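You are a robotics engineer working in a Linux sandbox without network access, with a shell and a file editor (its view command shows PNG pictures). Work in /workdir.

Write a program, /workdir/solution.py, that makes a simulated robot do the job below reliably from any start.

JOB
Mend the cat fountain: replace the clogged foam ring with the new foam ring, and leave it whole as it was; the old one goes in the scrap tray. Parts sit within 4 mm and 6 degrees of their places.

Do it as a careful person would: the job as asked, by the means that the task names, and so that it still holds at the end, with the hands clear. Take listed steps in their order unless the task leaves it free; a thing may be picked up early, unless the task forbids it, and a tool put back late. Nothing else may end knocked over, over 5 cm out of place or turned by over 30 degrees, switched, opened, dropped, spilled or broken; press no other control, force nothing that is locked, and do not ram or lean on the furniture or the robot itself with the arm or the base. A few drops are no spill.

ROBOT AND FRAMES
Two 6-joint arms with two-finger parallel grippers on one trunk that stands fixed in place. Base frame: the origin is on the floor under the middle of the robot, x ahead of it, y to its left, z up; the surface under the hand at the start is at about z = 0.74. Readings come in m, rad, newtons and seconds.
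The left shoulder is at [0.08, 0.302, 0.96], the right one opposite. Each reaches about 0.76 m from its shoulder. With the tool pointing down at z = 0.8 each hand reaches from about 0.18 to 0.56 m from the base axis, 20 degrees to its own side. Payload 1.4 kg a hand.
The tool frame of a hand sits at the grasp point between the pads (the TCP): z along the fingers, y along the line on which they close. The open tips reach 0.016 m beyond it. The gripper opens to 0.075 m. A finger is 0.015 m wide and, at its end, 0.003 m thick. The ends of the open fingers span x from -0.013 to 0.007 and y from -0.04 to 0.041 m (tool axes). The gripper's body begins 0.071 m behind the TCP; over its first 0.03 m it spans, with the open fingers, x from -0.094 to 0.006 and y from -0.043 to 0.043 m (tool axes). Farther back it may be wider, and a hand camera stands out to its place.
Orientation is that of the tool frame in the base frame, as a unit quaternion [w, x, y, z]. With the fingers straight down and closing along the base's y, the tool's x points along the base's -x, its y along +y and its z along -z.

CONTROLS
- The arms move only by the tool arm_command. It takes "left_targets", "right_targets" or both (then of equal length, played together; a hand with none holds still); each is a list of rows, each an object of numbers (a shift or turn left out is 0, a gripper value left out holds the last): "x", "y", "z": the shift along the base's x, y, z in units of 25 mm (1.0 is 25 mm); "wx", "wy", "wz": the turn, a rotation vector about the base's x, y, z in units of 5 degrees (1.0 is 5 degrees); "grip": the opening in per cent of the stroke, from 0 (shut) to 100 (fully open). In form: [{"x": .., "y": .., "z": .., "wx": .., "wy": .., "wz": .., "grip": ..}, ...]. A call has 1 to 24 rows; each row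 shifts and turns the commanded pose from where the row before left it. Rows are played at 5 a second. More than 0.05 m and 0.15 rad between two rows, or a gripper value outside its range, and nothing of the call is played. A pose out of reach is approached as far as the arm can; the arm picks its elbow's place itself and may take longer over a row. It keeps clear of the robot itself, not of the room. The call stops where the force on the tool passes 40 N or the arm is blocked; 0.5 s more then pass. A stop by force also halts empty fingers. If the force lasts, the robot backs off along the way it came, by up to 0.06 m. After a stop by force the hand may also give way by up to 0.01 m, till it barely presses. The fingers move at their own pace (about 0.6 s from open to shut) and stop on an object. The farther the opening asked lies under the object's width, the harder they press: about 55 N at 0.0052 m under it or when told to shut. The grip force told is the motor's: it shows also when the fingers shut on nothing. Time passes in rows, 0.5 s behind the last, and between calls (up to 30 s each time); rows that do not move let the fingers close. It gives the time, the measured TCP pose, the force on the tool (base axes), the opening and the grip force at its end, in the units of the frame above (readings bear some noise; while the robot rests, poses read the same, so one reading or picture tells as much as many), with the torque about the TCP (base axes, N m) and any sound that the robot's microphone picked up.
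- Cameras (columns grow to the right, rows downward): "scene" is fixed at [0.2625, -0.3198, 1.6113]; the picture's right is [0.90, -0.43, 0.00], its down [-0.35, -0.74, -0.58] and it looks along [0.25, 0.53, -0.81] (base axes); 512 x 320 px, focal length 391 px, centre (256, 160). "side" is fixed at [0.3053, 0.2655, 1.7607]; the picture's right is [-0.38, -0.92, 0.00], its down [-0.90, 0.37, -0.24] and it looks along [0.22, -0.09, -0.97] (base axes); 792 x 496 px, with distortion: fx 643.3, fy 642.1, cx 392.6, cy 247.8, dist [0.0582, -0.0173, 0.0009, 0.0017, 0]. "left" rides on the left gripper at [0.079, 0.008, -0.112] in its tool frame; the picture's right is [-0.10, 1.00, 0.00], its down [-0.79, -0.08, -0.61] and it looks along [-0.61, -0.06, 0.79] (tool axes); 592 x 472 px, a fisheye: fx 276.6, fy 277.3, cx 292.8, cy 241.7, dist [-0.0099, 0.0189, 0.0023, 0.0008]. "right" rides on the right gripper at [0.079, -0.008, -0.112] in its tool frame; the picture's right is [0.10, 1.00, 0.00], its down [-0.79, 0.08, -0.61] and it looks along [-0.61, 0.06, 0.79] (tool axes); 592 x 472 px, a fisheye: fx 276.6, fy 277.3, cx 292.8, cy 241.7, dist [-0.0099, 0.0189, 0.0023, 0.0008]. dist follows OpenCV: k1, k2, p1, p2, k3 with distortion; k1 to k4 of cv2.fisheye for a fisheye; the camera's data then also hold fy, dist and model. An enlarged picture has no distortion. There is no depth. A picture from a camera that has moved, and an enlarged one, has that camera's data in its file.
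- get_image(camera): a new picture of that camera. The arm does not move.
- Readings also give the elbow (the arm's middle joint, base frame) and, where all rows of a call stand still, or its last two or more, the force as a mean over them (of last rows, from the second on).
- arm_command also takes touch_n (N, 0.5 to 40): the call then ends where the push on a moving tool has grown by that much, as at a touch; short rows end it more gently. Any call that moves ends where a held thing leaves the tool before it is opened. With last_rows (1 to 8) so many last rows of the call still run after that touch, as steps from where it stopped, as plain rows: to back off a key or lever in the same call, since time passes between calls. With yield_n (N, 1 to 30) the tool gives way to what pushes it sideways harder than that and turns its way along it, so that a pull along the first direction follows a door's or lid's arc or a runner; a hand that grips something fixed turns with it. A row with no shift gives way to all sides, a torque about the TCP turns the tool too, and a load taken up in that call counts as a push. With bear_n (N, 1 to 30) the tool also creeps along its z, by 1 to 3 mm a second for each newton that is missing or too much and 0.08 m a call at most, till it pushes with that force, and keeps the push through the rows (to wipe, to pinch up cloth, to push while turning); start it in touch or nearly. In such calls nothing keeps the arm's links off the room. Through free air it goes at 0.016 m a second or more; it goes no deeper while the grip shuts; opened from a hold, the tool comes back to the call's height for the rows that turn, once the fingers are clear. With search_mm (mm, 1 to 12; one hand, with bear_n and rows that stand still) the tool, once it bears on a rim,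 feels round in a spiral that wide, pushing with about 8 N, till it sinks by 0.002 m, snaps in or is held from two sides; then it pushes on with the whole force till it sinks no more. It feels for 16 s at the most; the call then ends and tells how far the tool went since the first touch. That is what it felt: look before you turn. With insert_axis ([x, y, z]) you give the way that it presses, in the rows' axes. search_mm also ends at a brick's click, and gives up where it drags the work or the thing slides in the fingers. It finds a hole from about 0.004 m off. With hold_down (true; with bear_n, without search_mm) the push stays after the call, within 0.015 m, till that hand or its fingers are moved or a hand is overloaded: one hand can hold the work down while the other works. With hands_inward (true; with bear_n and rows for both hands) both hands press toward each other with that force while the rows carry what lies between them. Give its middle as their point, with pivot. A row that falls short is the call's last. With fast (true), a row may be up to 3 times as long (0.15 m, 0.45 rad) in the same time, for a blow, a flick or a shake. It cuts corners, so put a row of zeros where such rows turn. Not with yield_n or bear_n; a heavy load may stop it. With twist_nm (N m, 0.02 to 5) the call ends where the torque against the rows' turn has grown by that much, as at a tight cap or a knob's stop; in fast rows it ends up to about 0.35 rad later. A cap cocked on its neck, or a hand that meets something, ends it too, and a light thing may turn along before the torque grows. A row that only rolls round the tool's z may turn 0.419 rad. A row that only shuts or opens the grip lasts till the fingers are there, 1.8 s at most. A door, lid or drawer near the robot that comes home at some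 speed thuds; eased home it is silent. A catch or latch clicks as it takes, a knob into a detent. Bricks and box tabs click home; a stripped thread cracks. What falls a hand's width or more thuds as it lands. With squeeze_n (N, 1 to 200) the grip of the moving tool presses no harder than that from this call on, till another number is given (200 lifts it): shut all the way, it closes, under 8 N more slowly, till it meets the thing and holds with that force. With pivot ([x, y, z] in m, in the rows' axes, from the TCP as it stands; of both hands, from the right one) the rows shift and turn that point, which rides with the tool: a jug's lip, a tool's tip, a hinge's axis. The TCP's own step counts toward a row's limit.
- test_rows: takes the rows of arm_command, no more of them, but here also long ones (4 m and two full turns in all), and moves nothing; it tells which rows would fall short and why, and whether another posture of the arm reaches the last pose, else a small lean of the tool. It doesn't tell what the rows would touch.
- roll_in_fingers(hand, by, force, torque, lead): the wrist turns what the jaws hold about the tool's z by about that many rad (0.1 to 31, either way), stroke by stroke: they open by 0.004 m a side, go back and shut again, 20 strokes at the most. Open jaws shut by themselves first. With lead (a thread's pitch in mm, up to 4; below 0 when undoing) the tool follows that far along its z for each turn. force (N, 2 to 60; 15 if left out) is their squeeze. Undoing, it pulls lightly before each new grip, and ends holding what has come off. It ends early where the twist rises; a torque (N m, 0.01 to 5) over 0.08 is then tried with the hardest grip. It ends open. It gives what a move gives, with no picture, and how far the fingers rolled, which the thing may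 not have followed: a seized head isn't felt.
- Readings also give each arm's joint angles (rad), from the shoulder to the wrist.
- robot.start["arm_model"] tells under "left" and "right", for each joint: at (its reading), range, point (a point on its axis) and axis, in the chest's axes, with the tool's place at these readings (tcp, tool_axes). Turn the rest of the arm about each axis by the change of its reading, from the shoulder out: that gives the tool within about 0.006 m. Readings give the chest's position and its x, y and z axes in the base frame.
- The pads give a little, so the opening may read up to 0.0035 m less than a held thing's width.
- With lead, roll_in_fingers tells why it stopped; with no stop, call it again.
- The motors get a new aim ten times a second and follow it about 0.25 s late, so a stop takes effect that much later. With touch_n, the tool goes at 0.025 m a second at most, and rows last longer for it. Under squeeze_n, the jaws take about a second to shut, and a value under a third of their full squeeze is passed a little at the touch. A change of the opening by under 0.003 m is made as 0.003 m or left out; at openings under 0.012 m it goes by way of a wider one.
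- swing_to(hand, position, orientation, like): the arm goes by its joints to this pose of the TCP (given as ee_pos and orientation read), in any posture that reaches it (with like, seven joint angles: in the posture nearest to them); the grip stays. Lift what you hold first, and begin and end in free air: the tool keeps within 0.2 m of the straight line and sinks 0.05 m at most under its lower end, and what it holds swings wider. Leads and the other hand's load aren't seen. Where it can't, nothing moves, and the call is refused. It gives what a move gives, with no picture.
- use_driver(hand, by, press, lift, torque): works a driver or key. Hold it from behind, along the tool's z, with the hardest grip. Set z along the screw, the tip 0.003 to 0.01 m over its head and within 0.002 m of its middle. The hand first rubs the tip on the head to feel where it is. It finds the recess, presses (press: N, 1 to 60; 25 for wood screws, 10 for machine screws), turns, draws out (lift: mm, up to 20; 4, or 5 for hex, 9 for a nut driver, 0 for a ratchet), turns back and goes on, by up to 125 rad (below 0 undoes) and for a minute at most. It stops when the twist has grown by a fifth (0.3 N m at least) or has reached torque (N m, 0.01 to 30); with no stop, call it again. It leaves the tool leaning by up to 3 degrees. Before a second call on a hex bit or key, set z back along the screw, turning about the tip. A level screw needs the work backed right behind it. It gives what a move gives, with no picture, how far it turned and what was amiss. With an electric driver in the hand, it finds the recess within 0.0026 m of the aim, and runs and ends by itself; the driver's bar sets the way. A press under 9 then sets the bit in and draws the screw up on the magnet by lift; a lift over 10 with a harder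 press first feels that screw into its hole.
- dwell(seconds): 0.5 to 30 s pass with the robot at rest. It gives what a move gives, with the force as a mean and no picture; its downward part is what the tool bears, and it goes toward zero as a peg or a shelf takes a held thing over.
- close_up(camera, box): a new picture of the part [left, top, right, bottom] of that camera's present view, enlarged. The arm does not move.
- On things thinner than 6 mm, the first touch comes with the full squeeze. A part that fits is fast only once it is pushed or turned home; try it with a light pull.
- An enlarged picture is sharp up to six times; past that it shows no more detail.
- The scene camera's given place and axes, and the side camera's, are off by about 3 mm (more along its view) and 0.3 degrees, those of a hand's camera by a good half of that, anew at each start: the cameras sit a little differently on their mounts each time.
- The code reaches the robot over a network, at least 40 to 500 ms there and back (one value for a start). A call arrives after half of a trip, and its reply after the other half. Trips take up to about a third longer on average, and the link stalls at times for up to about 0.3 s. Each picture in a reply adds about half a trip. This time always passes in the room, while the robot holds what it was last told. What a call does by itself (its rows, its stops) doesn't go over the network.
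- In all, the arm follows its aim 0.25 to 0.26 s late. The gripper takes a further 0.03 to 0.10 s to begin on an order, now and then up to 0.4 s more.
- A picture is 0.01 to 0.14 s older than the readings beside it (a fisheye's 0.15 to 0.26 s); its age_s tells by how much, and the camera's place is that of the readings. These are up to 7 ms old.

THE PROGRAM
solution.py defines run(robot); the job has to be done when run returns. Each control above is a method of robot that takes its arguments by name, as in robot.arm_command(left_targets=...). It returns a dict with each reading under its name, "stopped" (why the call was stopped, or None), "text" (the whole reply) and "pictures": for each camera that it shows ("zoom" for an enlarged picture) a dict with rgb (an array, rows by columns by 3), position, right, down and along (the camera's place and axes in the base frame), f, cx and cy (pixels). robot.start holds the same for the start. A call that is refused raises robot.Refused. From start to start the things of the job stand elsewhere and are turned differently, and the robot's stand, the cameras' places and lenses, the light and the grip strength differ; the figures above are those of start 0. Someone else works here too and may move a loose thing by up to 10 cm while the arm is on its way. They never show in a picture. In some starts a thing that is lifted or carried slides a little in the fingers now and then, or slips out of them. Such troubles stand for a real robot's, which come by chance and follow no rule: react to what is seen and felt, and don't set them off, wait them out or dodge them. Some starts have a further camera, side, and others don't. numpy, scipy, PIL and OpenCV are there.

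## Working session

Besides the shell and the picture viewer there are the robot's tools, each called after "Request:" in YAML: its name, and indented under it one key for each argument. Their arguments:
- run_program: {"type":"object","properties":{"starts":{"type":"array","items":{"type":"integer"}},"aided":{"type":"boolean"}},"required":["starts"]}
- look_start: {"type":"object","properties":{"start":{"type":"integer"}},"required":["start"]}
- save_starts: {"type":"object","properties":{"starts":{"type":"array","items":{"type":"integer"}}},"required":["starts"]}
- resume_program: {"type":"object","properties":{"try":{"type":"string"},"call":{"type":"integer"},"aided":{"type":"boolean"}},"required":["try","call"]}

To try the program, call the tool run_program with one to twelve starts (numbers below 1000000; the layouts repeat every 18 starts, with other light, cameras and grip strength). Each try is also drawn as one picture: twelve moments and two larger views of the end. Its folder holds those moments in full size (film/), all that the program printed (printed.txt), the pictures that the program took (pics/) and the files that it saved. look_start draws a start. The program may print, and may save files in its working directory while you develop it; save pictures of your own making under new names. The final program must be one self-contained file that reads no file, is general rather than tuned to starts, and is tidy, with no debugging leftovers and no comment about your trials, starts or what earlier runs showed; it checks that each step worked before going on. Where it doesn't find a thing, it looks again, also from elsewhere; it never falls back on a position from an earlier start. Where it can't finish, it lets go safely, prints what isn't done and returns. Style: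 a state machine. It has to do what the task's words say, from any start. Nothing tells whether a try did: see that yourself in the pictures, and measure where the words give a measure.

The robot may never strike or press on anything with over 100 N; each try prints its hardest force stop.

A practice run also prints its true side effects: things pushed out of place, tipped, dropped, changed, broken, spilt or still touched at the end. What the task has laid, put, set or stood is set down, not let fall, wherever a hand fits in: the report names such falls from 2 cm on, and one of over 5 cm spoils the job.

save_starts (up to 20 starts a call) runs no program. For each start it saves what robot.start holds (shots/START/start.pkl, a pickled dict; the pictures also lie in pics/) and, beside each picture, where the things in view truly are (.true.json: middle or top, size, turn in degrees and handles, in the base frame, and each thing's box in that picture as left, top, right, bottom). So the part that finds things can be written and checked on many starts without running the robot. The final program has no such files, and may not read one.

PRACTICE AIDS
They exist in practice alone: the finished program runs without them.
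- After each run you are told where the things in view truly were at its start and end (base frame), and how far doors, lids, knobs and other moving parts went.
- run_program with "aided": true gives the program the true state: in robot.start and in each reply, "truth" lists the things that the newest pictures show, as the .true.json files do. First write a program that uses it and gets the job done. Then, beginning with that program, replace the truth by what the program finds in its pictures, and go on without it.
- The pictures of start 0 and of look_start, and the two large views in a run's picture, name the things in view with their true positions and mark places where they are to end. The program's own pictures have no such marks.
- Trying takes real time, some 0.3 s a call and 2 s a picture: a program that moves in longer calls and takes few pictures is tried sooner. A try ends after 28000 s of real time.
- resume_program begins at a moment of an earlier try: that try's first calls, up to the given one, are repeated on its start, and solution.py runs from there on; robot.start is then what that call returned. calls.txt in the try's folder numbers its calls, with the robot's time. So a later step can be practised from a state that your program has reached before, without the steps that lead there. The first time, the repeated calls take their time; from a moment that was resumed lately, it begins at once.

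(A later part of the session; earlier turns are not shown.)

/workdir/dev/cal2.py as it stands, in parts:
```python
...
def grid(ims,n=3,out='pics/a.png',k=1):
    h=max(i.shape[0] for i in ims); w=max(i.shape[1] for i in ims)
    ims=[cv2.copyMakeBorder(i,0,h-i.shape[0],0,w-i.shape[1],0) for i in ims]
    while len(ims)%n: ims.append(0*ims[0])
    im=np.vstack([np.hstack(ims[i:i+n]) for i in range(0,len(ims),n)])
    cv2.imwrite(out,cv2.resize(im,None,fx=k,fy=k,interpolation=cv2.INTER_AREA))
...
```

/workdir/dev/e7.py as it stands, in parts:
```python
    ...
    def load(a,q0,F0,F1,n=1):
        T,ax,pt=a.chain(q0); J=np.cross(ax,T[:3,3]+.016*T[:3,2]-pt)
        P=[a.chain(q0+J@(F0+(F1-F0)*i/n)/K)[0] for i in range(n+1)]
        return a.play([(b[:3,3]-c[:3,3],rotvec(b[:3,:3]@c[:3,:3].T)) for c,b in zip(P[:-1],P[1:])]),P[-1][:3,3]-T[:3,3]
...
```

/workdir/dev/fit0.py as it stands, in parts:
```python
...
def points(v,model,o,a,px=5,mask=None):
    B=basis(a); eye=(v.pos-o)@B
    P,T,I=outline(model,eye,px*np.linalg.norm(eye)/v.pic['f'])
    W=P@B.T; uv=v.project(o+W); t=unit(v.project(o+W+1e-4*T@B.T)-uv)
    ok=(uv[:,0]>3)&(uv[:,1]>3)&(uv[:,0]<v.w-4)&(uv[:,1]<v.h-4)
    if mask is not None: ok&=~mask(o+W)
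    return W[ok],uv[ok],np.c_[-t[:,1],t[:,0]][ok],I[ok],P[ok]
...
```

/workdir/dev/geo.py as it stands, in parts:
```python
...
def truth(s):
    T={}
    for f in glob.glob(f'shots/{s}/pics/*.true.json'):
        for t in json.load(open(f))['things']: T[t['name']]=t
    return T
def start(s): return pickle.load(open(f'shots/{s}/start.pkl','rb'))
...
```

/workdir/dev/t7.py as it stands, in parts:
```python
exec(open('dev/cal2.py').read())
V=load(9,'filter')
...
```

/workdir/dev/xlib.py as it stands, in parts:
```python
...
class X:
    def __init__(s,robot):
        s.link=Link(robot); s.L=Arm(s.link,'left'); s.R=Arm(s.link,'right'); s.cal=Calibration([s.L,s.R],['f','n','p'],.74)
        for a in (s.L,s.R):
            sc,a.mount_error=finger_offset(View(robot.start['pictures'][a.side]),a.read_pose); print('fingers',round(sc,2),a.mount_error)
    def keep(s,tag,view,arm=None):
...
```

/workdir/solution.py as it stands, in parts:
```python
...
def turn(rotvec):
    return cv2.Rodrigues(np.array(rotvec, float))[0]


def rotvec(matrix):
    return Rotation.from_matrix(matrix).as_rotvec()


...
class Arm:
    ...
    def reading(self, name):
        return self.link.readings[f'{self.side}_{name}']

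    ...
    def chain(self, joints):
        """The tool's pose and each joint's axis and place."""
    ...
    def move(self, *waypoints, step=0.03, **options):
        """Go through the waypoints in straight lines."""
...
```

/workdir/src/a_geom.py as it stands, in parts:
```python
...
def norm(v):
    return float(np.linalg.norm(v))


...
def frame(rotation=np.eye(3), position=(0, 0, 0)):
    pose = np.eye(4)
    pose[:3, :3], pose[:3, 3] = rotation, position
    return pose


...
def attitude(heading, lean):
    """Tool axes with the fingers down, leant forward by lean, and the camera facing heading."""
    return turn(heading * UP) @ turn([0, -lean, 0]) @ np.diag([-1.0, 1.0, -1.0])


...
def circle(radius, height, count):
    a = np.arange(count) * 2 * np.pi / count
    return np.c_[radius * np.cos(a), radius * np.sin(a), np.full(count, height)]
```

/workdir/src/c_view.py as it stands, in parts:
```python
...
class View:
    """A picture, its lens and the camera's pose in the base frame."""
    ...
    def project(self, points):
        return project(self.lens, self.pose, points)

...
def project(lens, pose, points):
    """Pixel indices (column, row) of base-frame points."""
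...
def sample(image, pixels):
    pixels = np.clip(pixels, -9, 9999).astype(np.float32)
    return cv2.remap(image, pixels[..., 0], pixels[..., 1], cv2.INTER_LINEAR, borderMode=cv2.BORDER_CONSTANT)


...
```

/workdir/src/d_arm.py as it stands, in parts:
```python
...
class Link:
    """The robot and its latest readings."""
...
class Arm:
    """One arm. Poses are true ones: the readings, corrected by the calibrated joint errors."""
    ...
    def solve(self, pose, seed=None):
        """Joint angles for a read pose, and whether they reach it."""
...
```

Request:
run_program:
  starts: [13,0,1,2,3,5]
  aided: true

```text
start 13: the program ran to its end; ended at 81 s after 60 calls; force stops 0; side effects: none; picture: runs/012_start13/film.png
truly, at the start (base frame, m): cat fountain bowl middle [0.432, 0.09, 0.789], turned -92.0 degrees; new foam ring middle [0.543, -0.111, 0.754], turned -109.0 degrees; fountain top middle [0.432, 0.09, 0.812], turned -92.0 degrees; daisy spout middle [0.432, 0.09, 0.839], turned -92.0 degrees; scrap top [0.696, -0.025, 0.744], turned -45.0 degrees; leaflet middle [0.621, 0.356, 0.873], turned -59.0 degrees
truly, at the end (base frame, m): cat fountain bowl middle [0.432, 0.09, 0.789], turned -92.0 degrees; new foam ring middle [0.543, -0.111, 0.754], turned -109.0 degrees; fountain top middle [0.432, 0.09, 0.812], turned -92.0 degrees; daisy spout middle [0.432, 0.09, 0.839], turned -97.0 degrees; scrap top [0.696, -0.025, 0.744], turned -45.0 degrees; leaflet middle [0.621, 0.356, 0.873], turned -59.0 degrees; scrap tray middle [0.696, -0.025, 0.752], turned -45.0 degrees
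fingers 0.88 [-0.0015 -0.0004  0.0018]
fingers 0.89 [ 0.0016  0.0002 -0.0014]
 20:(24.8 82.5) 26:(25.2 81.1) 29:(25.3 81.0) 30:(25.6 80.6) 35:(24.7 82.8) 37:(24.3 83.8) 37:(24.4 83.8) 38:(24.3 84.1) 39:(24.2 84.6)
[([0.432, 0.09, 0.84], -97.0, 0)] reach 0.4272103951731512
on 64.3 [0.4185 0.0966 0.8716] [2.3, -2.1, 3.0] 0.026 0.1 None []
press 20 lead 0.073 76.6 [0.4164 0.0973 0.8653] [0.3, 0.0, 19.8] 0.026 0.0 None ['heard: snap']
[([0.432, 0.09, 0.839], -97.0, 0)]

start 0: the program ran to its end; ended at 69 s after 57 calls; force stops 0; side effects: none; picture: runs/012_start0/film.png
truly, at the start (base frame, m): cat fountain bowl middle [0.553, 0.295, 0.789], turned -77.0 degrees; new foam ring middle [0.422, 0.055, 0.754], turned 4.0 degrees; fountain top middle [0.553, 0.295, 0.812], turned -77.0 degrees; daisy spout middle [0.553, 0.295, 0.839], turned -77.0 degrees; scrap top [0.525, -0.06, 0.744], turned -90.0 degrees; scrap tray middle [0.525, -0.06, 0.752], turned -90.0 degrees; label middle [0.479, -0.25, 0.815], turned -90.0 degrees; label feeder middle [0.516, -0.25, 0.777], turned -90.0 degrees
truly, at the end (base frame, m): cat fountain bowl middle [0.553, 0.295, 0.789], turned -77.0 degrees; new foam ring middle [0.422, 0.055, 0.754], turned 4.0 degrees; fountain top middle [0.553, 0.295, 0.812], turned -77.0 degrees; daisy spout middle [0.553, 0.295, 0.839], turned -70.0 degrees; scrap top [0.525, -0.06, 0.744], turned -90.0 degrees; leaflet middle [0.836, 0.279, 0.873], turned -86.0 degrees; mailer left front ear middle [0.343, -0.487, 0.741], turned to -0.0 degrees (shut 90.0, open 0.0); label middle [0.479, -0.25, 0.815], turned -90.0 degrees; mailer left inner wall middle [0.44, -0.396, 0.741], turned to 0.0 degrees (shut 90.0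, open 0.0); mailer left wall top middle [0.44, -0.435, 0.741], turned to -0.0 degrees (shut 90.0, open 0.0); mailer left outer wall middle [0.44, -0.475, 0.741], turned to 0.0 degrees (shut 90.0, open 0.0); mailer front wall middle [0.342, -0.61, 0.741], turned to 0.0 degrees (shut 90.0, open 0.0); label feeder middle [0.516, -0.25, 0.777], turned -90.0 degrees; scrap tray middle [0.525, -0.06, 0.752], turned -90.0 degrees; mailer middle [0.44, -0.61, 0.741], turned -90.0 degrees; mailer left back ear middle [0.537, -0.487, 0.741], turned to 0.0 degrees (shut 90.0, open 0.0)
truly, parts that move: mailer left front ear turns from 90 (shut) to 0 (open) degrees: -0 at the start, -0 to -0 on the way, -0 at the end; mailer left inner wall turns from 90 (shut) to 0 (open) degrees: 0 at the start, 0 to 0 on the way, 0 at the end; mailer left wall top turns from 90 (shut) to 0 (open) degrees: -0 at the start, -0 to -0 on the way, -0 at the end; mailer left outer wall turns from 90 (shut) to 0 (open) degrees: 0 at the start, 0 to 0 on the way, 0 at the end; mailer front wall turns from 90 (shut) to 0 (open) degrees: 0 at the start, 0 to 0 on the way, 0 at the end; mailer left back ear turns from 90 (shut) to 0 (open) degrees: 0 at the start, 0 to 0 on the way, 0 at the end
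fingers 0.89 [-0.0012  0.0002  0.0003]
fingers 0.85 [-0.0005  0.0014  0.0014]
 20:(24.0 81.4) 26:(24.2 80.7) 28:(24.6 79.7) 32:(22.9 81.7) 35:(22.3 82.7) 35:(22.4 82.8) 36:(22.3 82.9) 37:(22.1 83.3) 38:(22.1 83.7)
[([0.553, 0.294, 0.84], -70.0, 0)] reach 0.49282638930966355
on 56.8 [0.5467 0.2972 0.8701] [3.5, -0.4, 1.7] 0.026 0.0 None []
press 18 lead 0.071 65.8 [0.545  0.2975 0.864 ] [-1.5, -1.1, 15.5] 0.026 0.1 None ['heard: snap']
[([0.553, 0.295, 0.839], -70.0, 0)]

start 1: the program ran to its end; ended at 75 s after 62 calls; force stops 0; side effects: none; picture: runs/012_start1/film.png
truly, at the start (base frame, m): cat fountain bowl middle [0.511, 0.243, 0.789], turned -127.0 degrees; new foam ring middle [0.325, 0.233, 0.754], turned 23.0 degrees; fountain top middle [0.511, 0.243, 0.812], turned -127.0 degrees; daisy spout middle [0.511, 0.243, 0.839], turned -127.0 degrees; scrap top [0.404, 0.019, 0.744], turned -177.0 degrees; scrap tray middle [0.404, 0.019, 0.752], turned -177.0 degrees; label middle [0.479, -0.25, 0.815], turned -90.0 degrees; label feeder middle [0.516, -0.25, 0.777], turned -90.0 degrees
truly, at the end (base frame, m): cat fountain bowl middle [0.512, 0.243, 0.789], turned -127.0 degrees; new foam ring middle [0.325, 0.233, 0.754], turned 23.0 degrees; fountain top middle [0.511, 0.243, 0.812], turned -127.0 degrees; daisy spout middle [0.512, 0.243, 0.839], turned -116.0 degrees; scrap top [0.404, 0.019, 0.744], turned -177.0 degrees; leaflet middle [0.763, 0.27, 0.873], turned -86.0 degrees; scrap tray middle [0.404, 0.019, 0.752], turned -177.0 degrees; mailer left front ear middle [0.343, -0.487, 0.741], turned to -0.0 degrees (shut 90.0, open 0.0); label middle [0.479, -0.25, 0.815], turned -90.0 degrees; mailer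 left inner wall middle [0.44, -0.396, 0.741], turned to 0.0 degrees (shut 90.0, open 0.0); mailer left wall top middle [0.44, -0.435, 0.741], turned to -0.0 degrees (shut 90.0, open 0.0); mailer left outer wall middle [0.44, -0.475, 0.741], turned to 0.0 degrees (shut 90.0, open 0.0); mailer front wall middle [0.342, -0.61, 0.741], turned to 0.0 degrees (shut 90.0, open 0.0); label feeder middle [0.516, -0.25, 0.777], turned -90.0 degrees; mailer middle [0.44, -0.61, 0.741], turned -90.0 degrees; mailer left back ear middle [0.537, -0.487, 0.741], turned to 0.0 degrees (shut 90.0, open 0.0)
truly, parts that move: mailer left front ear turns from 90 (shut) to 0 (open) degrees: -0 at the start, -0 to -0 on the way, -0 at the end; mailer left inner wall turns from 90 (shut) to 0 (open) degrees: 0 at the start, 0 to 0 on the way, 0 at the end; mailer left wall top turns from 90 (shut) to 0 (open) degrees: -0 at the start, -0 to -0 on the way, -0 at the end; mailer left outer wall turns from 90 (shut) to 0 (open) degrees: 0 at the start, 0 to 0 on the way, 0 at the end; mailer front wall turns from 90 (shut) to 0 (open) degrees: 0 at the start, 0 to 0 on the way, 0 at the end; mailer left back ear turns from 90 (shut) to 0 (open) degrees: 0 at the start, 0 to 0 on the way, 0 at the end
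fingers 0.89 [0.002  0.0006 0.0024]
fingers 0.82 [ 0.0029  0.0009 -0.0018]
 20:(24.2 81.4) 26:(24.8 80.3) 29:(25.3 79.4) 29:(25.4 79.3) 35:(23.2 83.6) 35:(23.9 82.0) 36:(23.9 82.2) 38:(23.7 83.0) 39:(23.5 83.6)
[([0.512, 0.243, 0.84], -116.0, 0)] reach 0.4545626909459244
on 61.9 [0.5015 0.2446 0.8709] [3.3, -0.7, 3.2] 0.026 0.1 None []
press 18 lead 0.068 71.2 [0.4993 0.244  0.8652] [2.1, 0.8, 16.6] 0.026 0.0 None ['heard: snap']
[([0.512, 0.243, 0.839], -116.0, 0)]

start 2: the program ran to its end; ended at 78 s after 75 calls; force stops 1, the hardest at 42 N; side effects: none; picture: runs/012_start2/film.png
truly, at the start (base frame, m): cat fountain bowl middle [0.39, 0.286, 0.789], turned -46.0 degrees; new foam ring middle [0.588, 0.2, 0.754], turned -70.0 degrees; fountain top middle [0.39, 0.286, 0.812], turned -46.0 degrees; daisy spout middle [0.39, 0.286, 0.839], turned -46.0 degrees; scrap top [0.525, -0.01, 0.744], turned -90.0 degrees; label middle [0.479, -0.2, 0.815], turned -90.0 degrees; mailer left inner wall middle [0.44, -0.346, 0.741], turned to 0.0 degrees (shut 90.0, open 0.0); mailer left wall top middle [0.44, -0.385, 0.741], turned to -0.0 degrees (shut 90.0, open 0.0); label feeder middle [0.516, -0.2, 0.777], turned -90.0 degrees; mailer left outer wall middle [0.44, -0.425, 0.741], turned to 0.0 degrees (shut 90.0, open 0.0); mailer left front ear middle [0.343, -0.437, 0.741], turned to -0.0 degrees (shut 90.0, open 0.0); mailer left back ear middle [0.537, -0.437, 0.741], turned to 0.0 degrees (shut 90.0, open 0.0); mailer middle [0.44, -0.56, 0.741], turned -90.0 degrees; mailer front wall middle [0.342, -0.56, 0.741], turned to 0.0 degrees (shut 90.0, open 0.0); mailer left lid wing middle [0.635, -0.446, 0.741], turned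 to 0.0 degrees (shut 90.0, open 0.0); mailer back wall middle [0.538, -0.56, 0.741], turned to -0.0 degrees (shut 90.0, open 0.0)
truly, at the end (base frame, m): cat fountain bowl middle [0.39, 0.286, 0.789], turned -46.0 degrees; new foam ring middle [0.588, 0.2, 0.754], turned -70.0 degrees; fountain top middle [0.39, 0.286, 0.812], turned -46.0 degrees; daisy spout middle [0.39, 0.286, 0.839], turned -46.0 degrees; scrap top [0.525, -0.01, 0.744], turned -90.0 degrees; mailer left front ear middle [0.343, -0.437, 0.741], turned to -0.0 degrees (shut 90.0, open 0.0); mailer left wall top middle [0.44, -0.385, 0.741], turned to -0.0 degrees (shut 90.0, open 0.0); mailer left inner wall middle [0.44, -0.346, 0.741], turned to 0.0 degrees (shut 90.0, open 0.0); mailer front wall middle [0.342, -0.56, 0.741], turned to 0.0 degrees (shut 90.0, open 0.0); mailer left outer wall middle [0.44, -0.425, 0.741], turned to 0.0 degrees (shut 90.0, open 0.0); scrap tray middle [0.525, -0.01, 0.752], turned -90.0 degrees; label middle [0.479, -0.2, 0.815], turned -90.0 degrees; mailer middle [0.44, -0.56, 0.741], turned -90.0 degrees; label feeder middle [0.516, -0.2, 0.777], turned -90.0 degrees; mailer left back ear middle [0.537, -0.437, 0.741], turned to 0.0 degrees (shut 90.0, open 0.0); mailer right front ear middle [0.343, -0.683, 0.741], turned to -0.0 degrees (shut 90.0, open 0.0)
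truly, parts that move: mailer left inner wall turns from 90 (shut) to 0 (open) degrees: 0 at the start, 0 to 0 on the way, 0 at the end; mailer left wall top turns from 90 (shut) to 0 (open) degrees: -0 at the start, -0 to -0 on the way, -0 at the end; mailer left outer wall turns from 90 (shut) to 0 (open) degrees: 0 at the start, 0 to 0 on the way, 0 at the end; mailer left front ear turns from 90 (shut) to 0 (open) degrees: -0 at the start, -0 to -0 on the way, -0 at the end; mailer left back ear turns from 90 (shut) to 0 (open) degrees: 0 at the start, 0 to 0 on the way, 0 at the end; mailer front wall turns from 90 (shut) to 0 (open) degrees: 0 at the start, 0 to 0 on the way, 0 at the end; mailer left lid wing turns from 90 (shut) to 0 (open) degrees: 0 at the start, 0 to 0 on the way, 0 at the end; mailer back wall turns from 90 (shut) to 0 (open) degrees: -0 at the start, -0 to -0 on the way, -0 at the end
fingers 0.86 [ 0.0006 -0.0003  0.0014]
fingers 0.84 [-0.0021 -0.0001  0.0025]
 20:(47.7 132.6) 26:(46.9 133.9) 29:(46.8 133.9) 32:(46.8 133.9) 35:(47.2 133.5) 38:(47.1 133.5) 41:(47.1 133.5) 44:(47.1 133.5) 47:(47.1 133.5)
[([0.39, 0.286, 0.839], -46.0, 0)] reach 0.33018850676545364
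on 53.2 [0.3897 0.2844 0.869 ] [-0.9, -1.5, 2.9] 0.0259 0.1 None []
press 40 lead 0.093 75.8 [0.3889 0.2836 0.8687] [0.4, 0.8, 1.8] 0.0259 0.1 stopped in row 2 (left hand): the force on the tool passed its limit at 42 N (the readings are from after the stop); the commanded pose is now the measured one []
[([0.39, 0.286, 0.839], -46.0, 0)]

start 3: the program ran to its end; ended at 72 s after 61 calls; force stops 1, the hardest at 40 N; side effects: none; picture: runs/012_start3/film.png
truly, at the start (base frame, m): cat fountain bowl middle [0.432, 0.141, 0.789], turned -41.0 degrees; new foam ring middle [0.553, -0.089, 0.754], turned -134.0 degrees; fountain top middle [0.432, 0.141, 0.812], turned -41.0 degrees; daisy spout middle [0.432, 0.141, 0.839], turned -41.0 degrees; scrap top [0.696, -0.025, 0.744], turned -45.0 degrees
truly, at the end (base frame, m): cat fountain bowl middle [0.432, 0.141, 0.789], turned -41.0 degrees; new foam ring middle [0.553, -0.089, 0.754], turned -134.0 degrees; fountain top middle [0.432, 0.141, 0.812], turned -41.0 degrees; daisy spout middle [0.432, 0.141, 0.839], turned -49.0 degrees; scrap top [0.696, -0.025, 0.744], turned -45.0 degrees; scrap tray middle [0.696, -0.025, 0.752], turned -45.0 degrees; leaflet middle [0.713, 0.36, 0.873], turned -30.0 degrees
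fingers 0.87 [0.0022 0.0008 0.    ]
fingers 0.86 [ 0.0005 -0.0002  0.0006]
 20:(24.5 82.3) 26:(24.5 82.1) 29:(25.3 80.6) 30:(25.3 80.8) 35:(24.4 83.6) 37:(24.4 84.3) 38:(24.5 84.3) 39:(24.4 84.6) 40:(24.1 85.1)
[([0.432, 0.141, 0.84], -49.0, 0)] reach 0.40445612882487014
on 58.9 [0.4322 0.1395 0.8693] [-1.1, 0.1, 0.8] 0.0261 0.0 None []
press 20 lead 0.060 70.3 [0.4324 0.1396 0.8681] [0.5, 0.1, 2.4] 0.0261 0.0 stopped in row 2 (left hand): the force on the tool passed its limit at 40 N (the readings are from after the stop); the commanded pose is now the measured one ['heard: snap']
[([0.432, 0.141, 0.839], -49.0, 0)]

start 5: the program ran to its end; ended at 75 s after 65 calls; force stops 0; side effects: none; picture: runs/012_start5/film.png
truly, at the start (base frame, m): cat fountain bowl middle [0.447, 0.286, 0.789], turned -108.0 degrees; new foam ring middle [0.338, -0.045, 0.754], turned 28.0 degrees; fountain top middle [0.447, 0.286, 0.812], turned -108.0 degrees; daisy spout middle [0.447, 0.286, 0.839], turned -108.0 degrees; scrap top [0.463, -0.03, 0.744], turned 88.0 degrees; scrap tray middle [0.463, -0.03, 0.752], turned 88.0 degrees; label middle [0.479, -0.3, 0.815], turned -90.0 degrees; label feeder middle [0.516, -0.3, 0.777], turned -90.0 degrees
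truly, at the end (base frame, m): cat fountain bowl middle [0.448, 0.286, 0.789], turned -108.0 degrees; new foam ring middle [0.338, -0.045, 0.754], turned 28.0 degrees; fountain top middle [0.448, 0.286, 0.812], turned -108.0 degrees; daisy spout middle [0.448, 0.286, 0.839], turned -113.0 degrees; scrap top [0.463, -0.03, 0.744], turned 88.0 degrees; label middle [0.479, -0.3, 0.815], turned -90.0 degrees; mailer left front ear middle [0.343, -0.537, 0.741], turned to -0.0 degrees (shut 90.0, open 0.0); mailer left inner wall middle [0.44, -0.446, 0.741], turned to 0.0 degrees (shut 90.0, open 0.0); scrap tray middle [0.463, -0.03, 0.752], turned 88.0 degrees; leaflet middle [0.787, 0.202, 0.873], turned -105.0 degrees; mailer left wall top middle [0.44, -0.485, 0.741], turned to -0.0 degrees (shut 90.0, open 0.0); label feeder middle [0.516, -0.3, 0.777], turned -90.0 degrees; mailer left outer wall middle [0.44, -0.525, 0.741], turned to 0.0 degrees (shut 90.0, open 0.0); mailer front wall middle [0.342, -0.66, 0.741], turned to 0.0 degrees (shut 90.0, open 0.0); mailer left back ear middle [0.537, -0.537, 0.741], turned to 0.0 degrees (shut 90.0, open 0.0); rain roof middle [0.465, 0.71, 0.758], turned 0.0 degrees
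truly, parts that move: mailer left front ear turns from 90 (shut) to 0 (open) degrees: -0 at the start, -0 to -0 on the way, -0 at the end; mailer left inner wall turns from 90 (shut) to 0 (open) degrees: 0 at the start, 0 to 0 on the way, 0 at the end; mailer left wall top turns from 90 (shut) to 0 (open) degrees: -0 at the start, -0 to -0 on the way, -0 at the end; mailer left outer wall turns from 90 (shut) to 0 (open) degrees: 0 at the start, 0 to 0 on the way, 0 at the end; mailer front wall turns from 90 (shut) to 0 (open) degrees: 0 at the start, 0 to 0 on the way, 0 at the end; mailer left back ear turns from 90 (shut) to 0 (open) degrees: 0 at the start, 0 to 0 on the way, 0 at the end
fingers 0.87 [ 0.0016 -0.0003  0.0027]
fingers 0.79 [-0.0006  0.0006  0.0005]
 20:(23.2 83.3) 26:(24.8 80.0) 29:(24.7 79.9) 32:(23.8 82.7) 35:(23.7 83.0) 35:(23.7 82.8) 36:(23.7 83.1) 37:(23.4 83.4) 38:(23.3 83.8)
[([0.448, 0.286, 0.84], -113.0, 0)] reach 0.3874566427356744
on 62.8 [0.4416 0.2886 0.8703] [-1.0, -0.1, 0.9] 0.026 0.1 None []
press 16 lead 0.048 71.0 [0.44   0.2885 0.8662] [-1.3, -0.9, 15.2] 0.026 0.1 None ['heard: snap']
[([0.448, 0.286, 0.839], -113.0, 0)]
```

```bash
cd /workdir
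cat > dev/t8.py <<'EOF'
exec(open('dev/cal2.py').read())
from geo import start,truth
def topdown(v,z=.74,res=.004):
    X,Y=np.meshgrid(np.arange(.95,.1,-res),np.arange(.95,-.45,-res),indexing='ij')
    P=np.c_[X.ravel(),Y.ravel(),np.full(X.size,z)]; uv=v.project(P).reshape(*X.shape,2)
    return sample(v.rgb,uv)
ims=[]
for s in range(18):
    S=start(s); T=truth(s); P=S['pictures']
    a=topdown(View(P['scene']))
    if 'side' in P:
        b=topdown(View(P['side'])); a=np.where(b.sum(2,keepdims=True)>0,b,a) if False else np.where(a.sum(2,keepdims=True)>0,a,b)
    a=np.ascontiguousarray(a[:,:,::-1]); px=lambda p:(int((.95-p[1])/.004),int((.95-p[0])/.004))
    for c,col in (((.06,.3),(0,255,0)),((.06,-.3),(0,255,255))): cv2.circle(a,px(c),int(.6/.004),col,1)
    for n,t in T.items():
        if n in('cat fountain bowl','new foam ring'): cv2.circle(a,px(t['centre']),int(t['size'][0]/2/.004),(0,0,255),1)
    cv2.putText(a,str(s)+(' side' if 'side' in P else ''),(5,15),0,.5,(0,0,255),2); ims.append(a)
grid(ims,4,k=1.25)
EOF
cd /workdir && PYTHONPATH=dev python3 dev/t8.py
```

```text
Traceback (most recent call last):
  File "/workdir/dev/t8.py", line 1, in <module>
    exec(open('dev/cal2.py').read())
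    ~~~~^^^^^^^^^^^^^^^^^^^^^^^^^^^^
  File "<string>", line 2, in <module>
  File "<string>", line 10, in <module>
ModuleNotFoundError: No module named 'cv2'
```

View /workdir/pics/a.png

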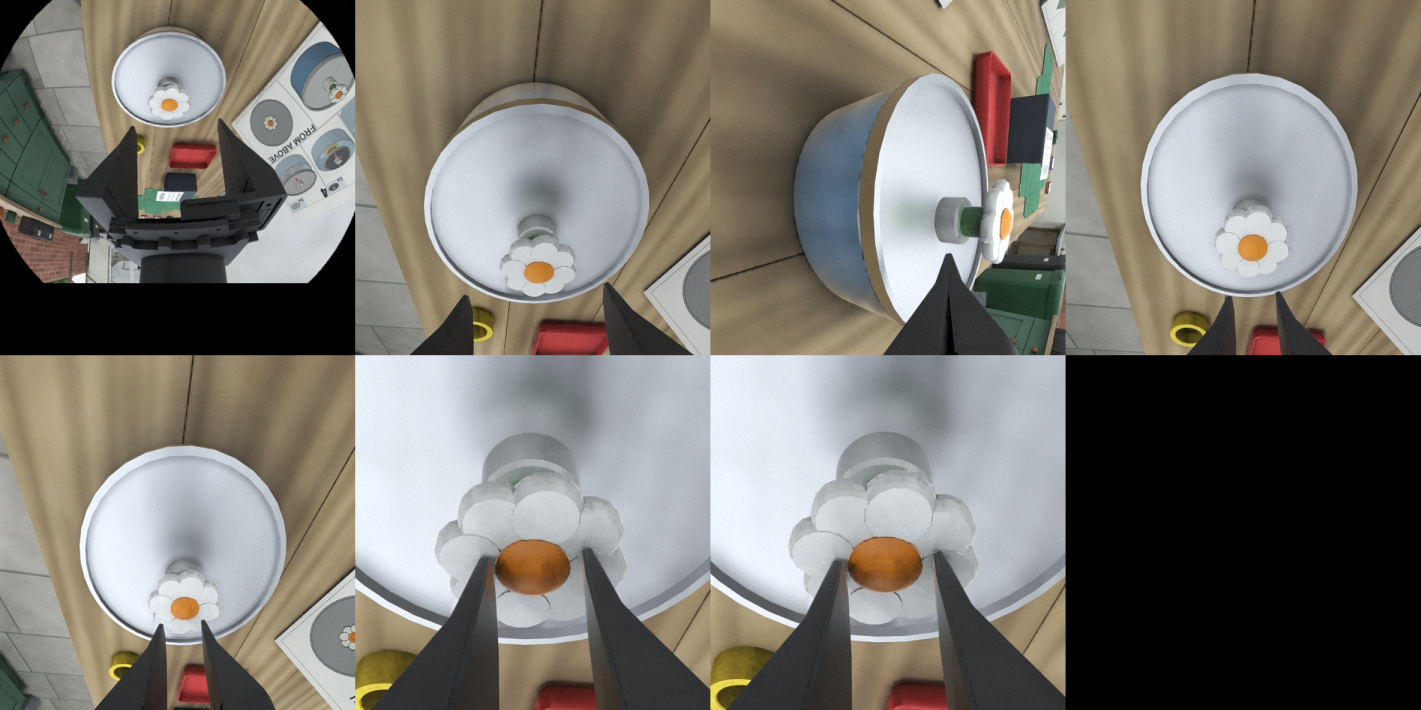

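```bash
cd /workdir && python3 dev/t8.py && python3 -c "
import pickle,numpy as np
np.set_printoptions(precision=3,suppress=True)
S=pickle.load(open('shots/0/start.pkl','rb'))
for s in ('left','right'):
    m=S['arm_model'][s]; print({k:np.array(v).round(3).tolist() for k,v in m.items()})"
```

```text
Traceback (most recent call last):
  File "<string>", line 6, in <module>
    m=S['arm_model'][s]; print({k:np.array(v).round(3).tolist() for k,v in m.items()})
                                  ~~~~~~~~~~~~~~~~~^^^
numpy._core._exceptions._UFuncOutputCastingError: Cannot cast ufunc 'multiply' output from dtype('float64') to dtype('bool') with casting rule 'same_kind'
```

View /workdir/pics/a.png

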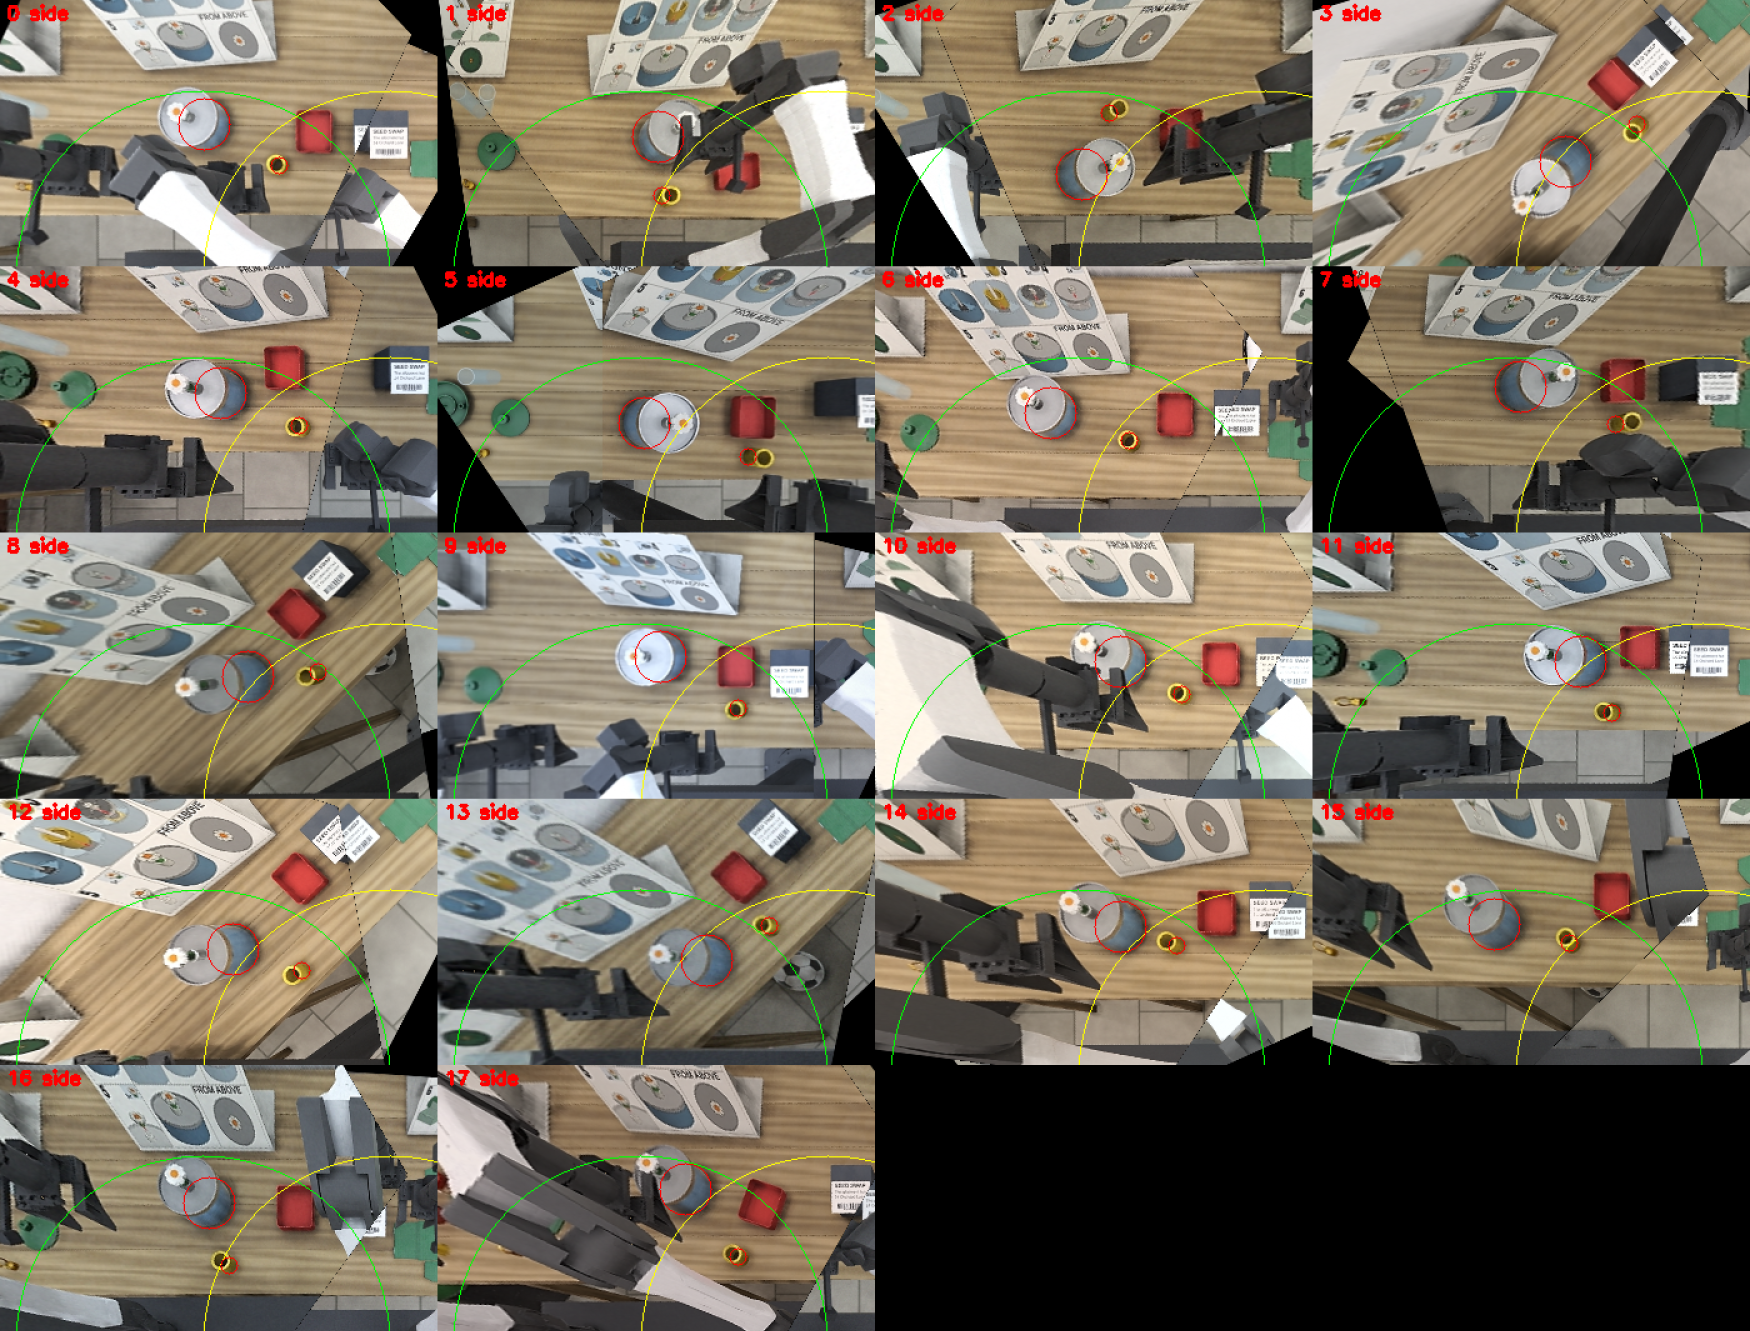

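```bash
cd /workdir && cat > dev/t9.py <<'EOF'
exec(open('dev/cal2.py').read())
from geo import start,truth
class Rb: pass
rb=Rb(); rb.start=start(0); link=Link(rb); L=Arm(link,'left'); R=Arm(link,'right')
print(L.points.round(3).tolist(),L.axes.round(2).tolist(),L.rest,L.limits.round(2).tolist(),L.tool_at_rest.round(3).tolist(),sep='\n')
print({k:v for k,v in rb.start['arm_model']['left'].items() if k not in('at','range','point','axis','tcp','tool_axes')})
def reach(lean,z):
    q=L.joints; out=[]
    for rs in (np.arange(.4,.8,.005),np.arange(.4,.0,-.005)):
        q=L.joints; last=np.nan
        for r in rs:
            q,ok=L.solve(frame(attitude(0,np.radians(lean)),[L.shoulder[0]+r,L.shoulder[1],z]),q)
            if ok: last=r
        out.append(round(float(last),3))
    return out[::-1]
for lean in (0,10,20,25,30,35,40,45,50,55,66): print(lean,[reach(lean,z) for z in (.77,.83,.9,.96)])
for s in range(18):
    T=truth(s); line='%2d'%s
    for n in ('cat fountain bowl','new foam ring','scrap'):
        c=np.array(T[n]['centre'][:2]); line+='  %s (%.2f %5.2f) L%.2f R%.2f'%(n[:3],*c,norm(c-L.shoulder[:2]),norm(c-R.shoulder[:2]))
    print(line, np.round(start(s)['left_ee_pos'],2),np.round(start(s)['right_ee_pos'],2))
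EOF
python3 dev/t9.py
```

```text
[[0.06, 0.3, 0.919], [0.08, 0.302, 0.96], [0.105, 0.304, 1.223], [0.356, 0.328, 1.234], [0.395, 0.331, 1.161], [0.356, 0.328, 1.125]]
[[0.0, 0.0, -1.0], [-0.09, 1.0, 0.0], [-0.09, 1.0, 0.0], [-0.09, 1.0, 0.0], [1.0, 0.09, 0.0], [-0.0, -0.01, 1.0]]
[-0.0932  0.0941  1.671   1.3746  1.5778 -0.1059]
[[-2.58, -1.54, 0.03, -1.54, 0.03, -2.06], [3.02, 2.06, 3.05, 1.54, 3.11, 2.06]]
[[-1.0, 0.013, 0.001, 0.312], [0.013, 1.0, 0.007, 0.33], [-0.001, 0.007, -1.0, 0.994], [0.0, 0.0, 0.0, 1.0]]
{'slides': [False, False, False, False, False, False, False]}
0 [[0.045, 0.485], [0.005, 0.48], [0.005, 0.45], [0.04, 0.405]]
10 [[0.085, 0.53], [0.005, 0.52], [0.005, 0.5], [0.04, 0.465]]
20 [[0.13, 0.57], [0.03, 0.565], [0.02, 0.54], [0.035, 0.515]]
25 [[0.155, 0.595], [0.055, 0.585], [0.025, 0.565], [0.035, 0.54]]
30 [[0.18, 0.615], [0.075, 0.605], [0.035, 0.585], [0.035, 0.56]]
35 [[0.205, 0.635], [0.1, 0.625], [0.06, 0.61], [0.035, 0.585]]
40 [[0.225, 0.655], [0.165, 0.65], [0.085, 0.63], [0.035, 0.61]]
45 [[0.245, 0.67], [0.21, 0.67], [0.11, 0.655], [0.06, 0.63]]
50 [[0.265, 0.69], [0.24, 0.685], [0.135, 0.675], [0.09, 0.655]]
55 [[0.275, 0.705], [0.265, 0.705], [0.16, 0.695], [0.12, 0.675]]
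66 [[0.365, 0.735], [0.31, 0.735], [0.26, 0.73], [0.175, 0.715]]Traceback (most recent call last):
  File "/workdir/dev/t9.py", line 20, in <module>
    c=np.array(T[n]['centre'][:2]); line+='  %s (%.2f %5.2f) L%.2f R%.2f'%(n[:3],*c,norm(c-L.shoulder[:2]),norm(c-R.shoulder[:2]))
               ~~~~^^^^^^^^^^
KeyError: 'centre'
```

```bash
cd /workdir && cat > dev/t9.py <<'EOF'
exec(open('dev/cal2.py').read())
from geo import start,truth
for s in range(18):
    T=truth(s); line='%2d'%s
    for n in ('cat fountain bowl','new foam ring','scrap'):
        c=np.array((T[n].get('centre') or T[n].get('top_centre') or [v for k,v in T[n].items() if 'top' in k][0])[:2]); line+='  %s (%.2f %5.2f) L%.2f R%.2f'%(n[:3],*c,norm(c-[.06,.3]),norm(c-[.06,-.3]))
    print(line, np.round(start(s)['left_ee_pos'],2),np.round(start(s)['right_ee_pos'],2))
print(T['scrap'],T.get('leaflet'))
EOF
python3 dev/t9.py
```

```text
 0  cat (0.55  0.29) L0.49 R0.77  new (0.42  0.06) L0.44 R0.51  scr (0.53 -0.06) L0.59 R0.52 [0.31 0.33 0.99] [0.27 0.02 0.99]
 1  cat (0.51  0.24) L0.45 R0.71  new (0.33  0.23) L0.27 R0.60  scr (0.40  0.02) L0.44 R0.47 [0.3  0.35 1.02] [0.27 0.   1.  ]
 2  cat (0.39  0.29) L0.33 R0.67  new (0.59  0.20) L0.54 R0.73  scr (0.53 -0.01) L0.56 R0.55 [0.28 0.37 1.03] [ 0.39 -0.3   0.88]
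 3  cat (0.43  0.14) L0.40 R0.58  new (0.55 -0.09) L0.63 R0.54  scr (0.70 -0.03) L0.71 R0.69 [0.29 0.16 1.03] [ 0.27 -0.07  0.99]
 4  cat (0.54  0.24) L0.49 R0.73  new (0.44 -0.01) L0.49 R0.48  scr (0.62  0.03) L0.62 R0.66 [0.3  0.25 0.99] [0.27 0.   1.  ]
 5  cat (0.45  0.29) L0.39 R0.70  new (0.34 -0.04) L0.44 R0.38  scr (0.46 -0.03) L0.52 R0.49 [0.26 0.29 0.99] [ 0.27 -0.    1.  ]
 6  cat (0.48  0.39) L0.43 R0.80  new (0.39  0.13) L0.37 R0.55  scr (0.47 -0.01) L0.52 R0.51 [0.16 0.54 1.03] [ 0.4  -0.3   0.88]
 7  cat (0.56  0.28) L0.50 R0.77  new (0.44 -0.02) L0.50 R0.47  scr (0.57 -0.01) L0.60 R0.59 [0.19 0.53 0.99] [0.28 0.03 0.99]
 8  cat (0.49  0.16) L0.45 R0.63  new (0.50 -0.07) L0.58 R0.50  scr (0.70 -0.03) L0.71 R0.69 [0.31 0.24 0.99] [ 0.27 -0.05  0.99]
 9  cat (0.55  0.24) L0.50 R0.73  new (0.39 -0.01) L0.45 R0.44  scr (0.53 -0.01) L0.56 R0.55 [0.3  0.31 0.99] [ 0.27 -0.04  1.  ]
10  cat (0.54  0.16) L0.50 R0.66  new (0.43 -0.03) L0.50 R0.46  scr (0.53 -0.16) L0.65 R0.49 [0.3  0.25 1.03] [ 0.26 -0.08  0.99]
11  cat (0.54  0.09) L0.52 R0.62  new (0.37 -0.01) L0.44 R0.43  scr (0.57 -0.11) L0.66 R0.55 [0.25 0.12 1.03] [ 0.27 -0.06  0.99]
12  cat (0.47  0.21) L0.42 R0.65  new (0.40 -0.01) L0.46 R0.44  scr (0.70 -0.03) L0.71 R0.69 [0.29 0.27 0.99] [ 0.27 -0.06  0.99]
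13  cat (0.43  0.09) L0.43 R0.54  new (0.54 -0.11) L0.63 R0.52  scr (0.70 -0.03) L0.71 R0.69 [0.3  0.15 0.99] [ 0.26 -0.08  0.99]
14  cat (0.54  0.17) L0.50 R0.67  new (0.48 -0.01) L0.53 R0.51  scr (0.57 -0.16) L0.69 R0.53 [0.33 0.22 0.99] [ 0.27 -0.04  1.  ]
15  cat (0.55  0.37) L0.49 R0.83  new (0.49  0.13) L0.46 R0.60  scr (0.62 -0.01) L0.64 R0.64 [0.25 0.3  0.99] [ 0.39 -0.3   0.88]
16  cat (0.51  0.28) L0.45 R0.73  new (0.31  0.22) L0.26 R0.57  scr (0.47 -0.01) L0.52 R0.51 [0.28 0.33 0.99] [ 0.4  -0.3   0.88]
17  cat (0.55  0.15) L0.51 R0.67  new (0.34 -0.01) L0.42 R0.40  scr (0.50 -0.10) L0.59 R0.48 [0.23 0.5  0.99] [ 0.27 -0.04  0.99]
{'name': 'scrap', 'top': [0.497, -0.097, 0.744], 'size': [0.104, 0.124], 'yaw': -109.0} None
```

```bash
cd /workdir
cat > dev/e8.py <<'EOF'
def run(robot):
    x=X(robot); L=x.L; Rr=x.R; cmd=[L.read_pose]; DATA=[]
    play=L.play
    def logged(rows,**k):
        s=play(rows,**k)
        for sh,sp in rows: cmd[0]=frame(turn(sp)@cmd[0][:3,:3],cmd[0][:3,3]+sh)
        DATA.append((L.solve(cmd[0])[0],L.solve(L.read_pose)[0],L.joints,L.reading('ft_force'),s)); return s
    L.play=logged
    Rr.move(frame(attitude(0,.5),[.22,-.36,1.0]))
    print(list(x.link.readings))
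    rng=np.random.default_rng(1)
    for p in ([.55,.3,.92],[.40,.3,.92]):
        L.move(frame(attitude(0,.35),p))
        q0=L.solve(cmd[0])[0]; q=q0.copy(); d=np.ones(6); amp=np.array([.02,.025,.025,.03,.03,.03])
        for i in range(70):
            d=np.where(abs(q-q0)>amp,-np.sign(q-q0),d)
            q2=q+d*amp*rng.uniform(.05,.35,6); a,b=L.chain(q)[0],L.chain(q2)[0]; q=q2
            L.play([(b[:3,3]-a[:3,3],rotvec(b[:3,:3]@a[:3,:3].T))])
    pickle.dump(DATA,open('data.pkl','wb'))
EOF
cat src/[a-d]_*.py dev/xlib.py dev/e8.py > solution.py
```

```text
(no output)
```

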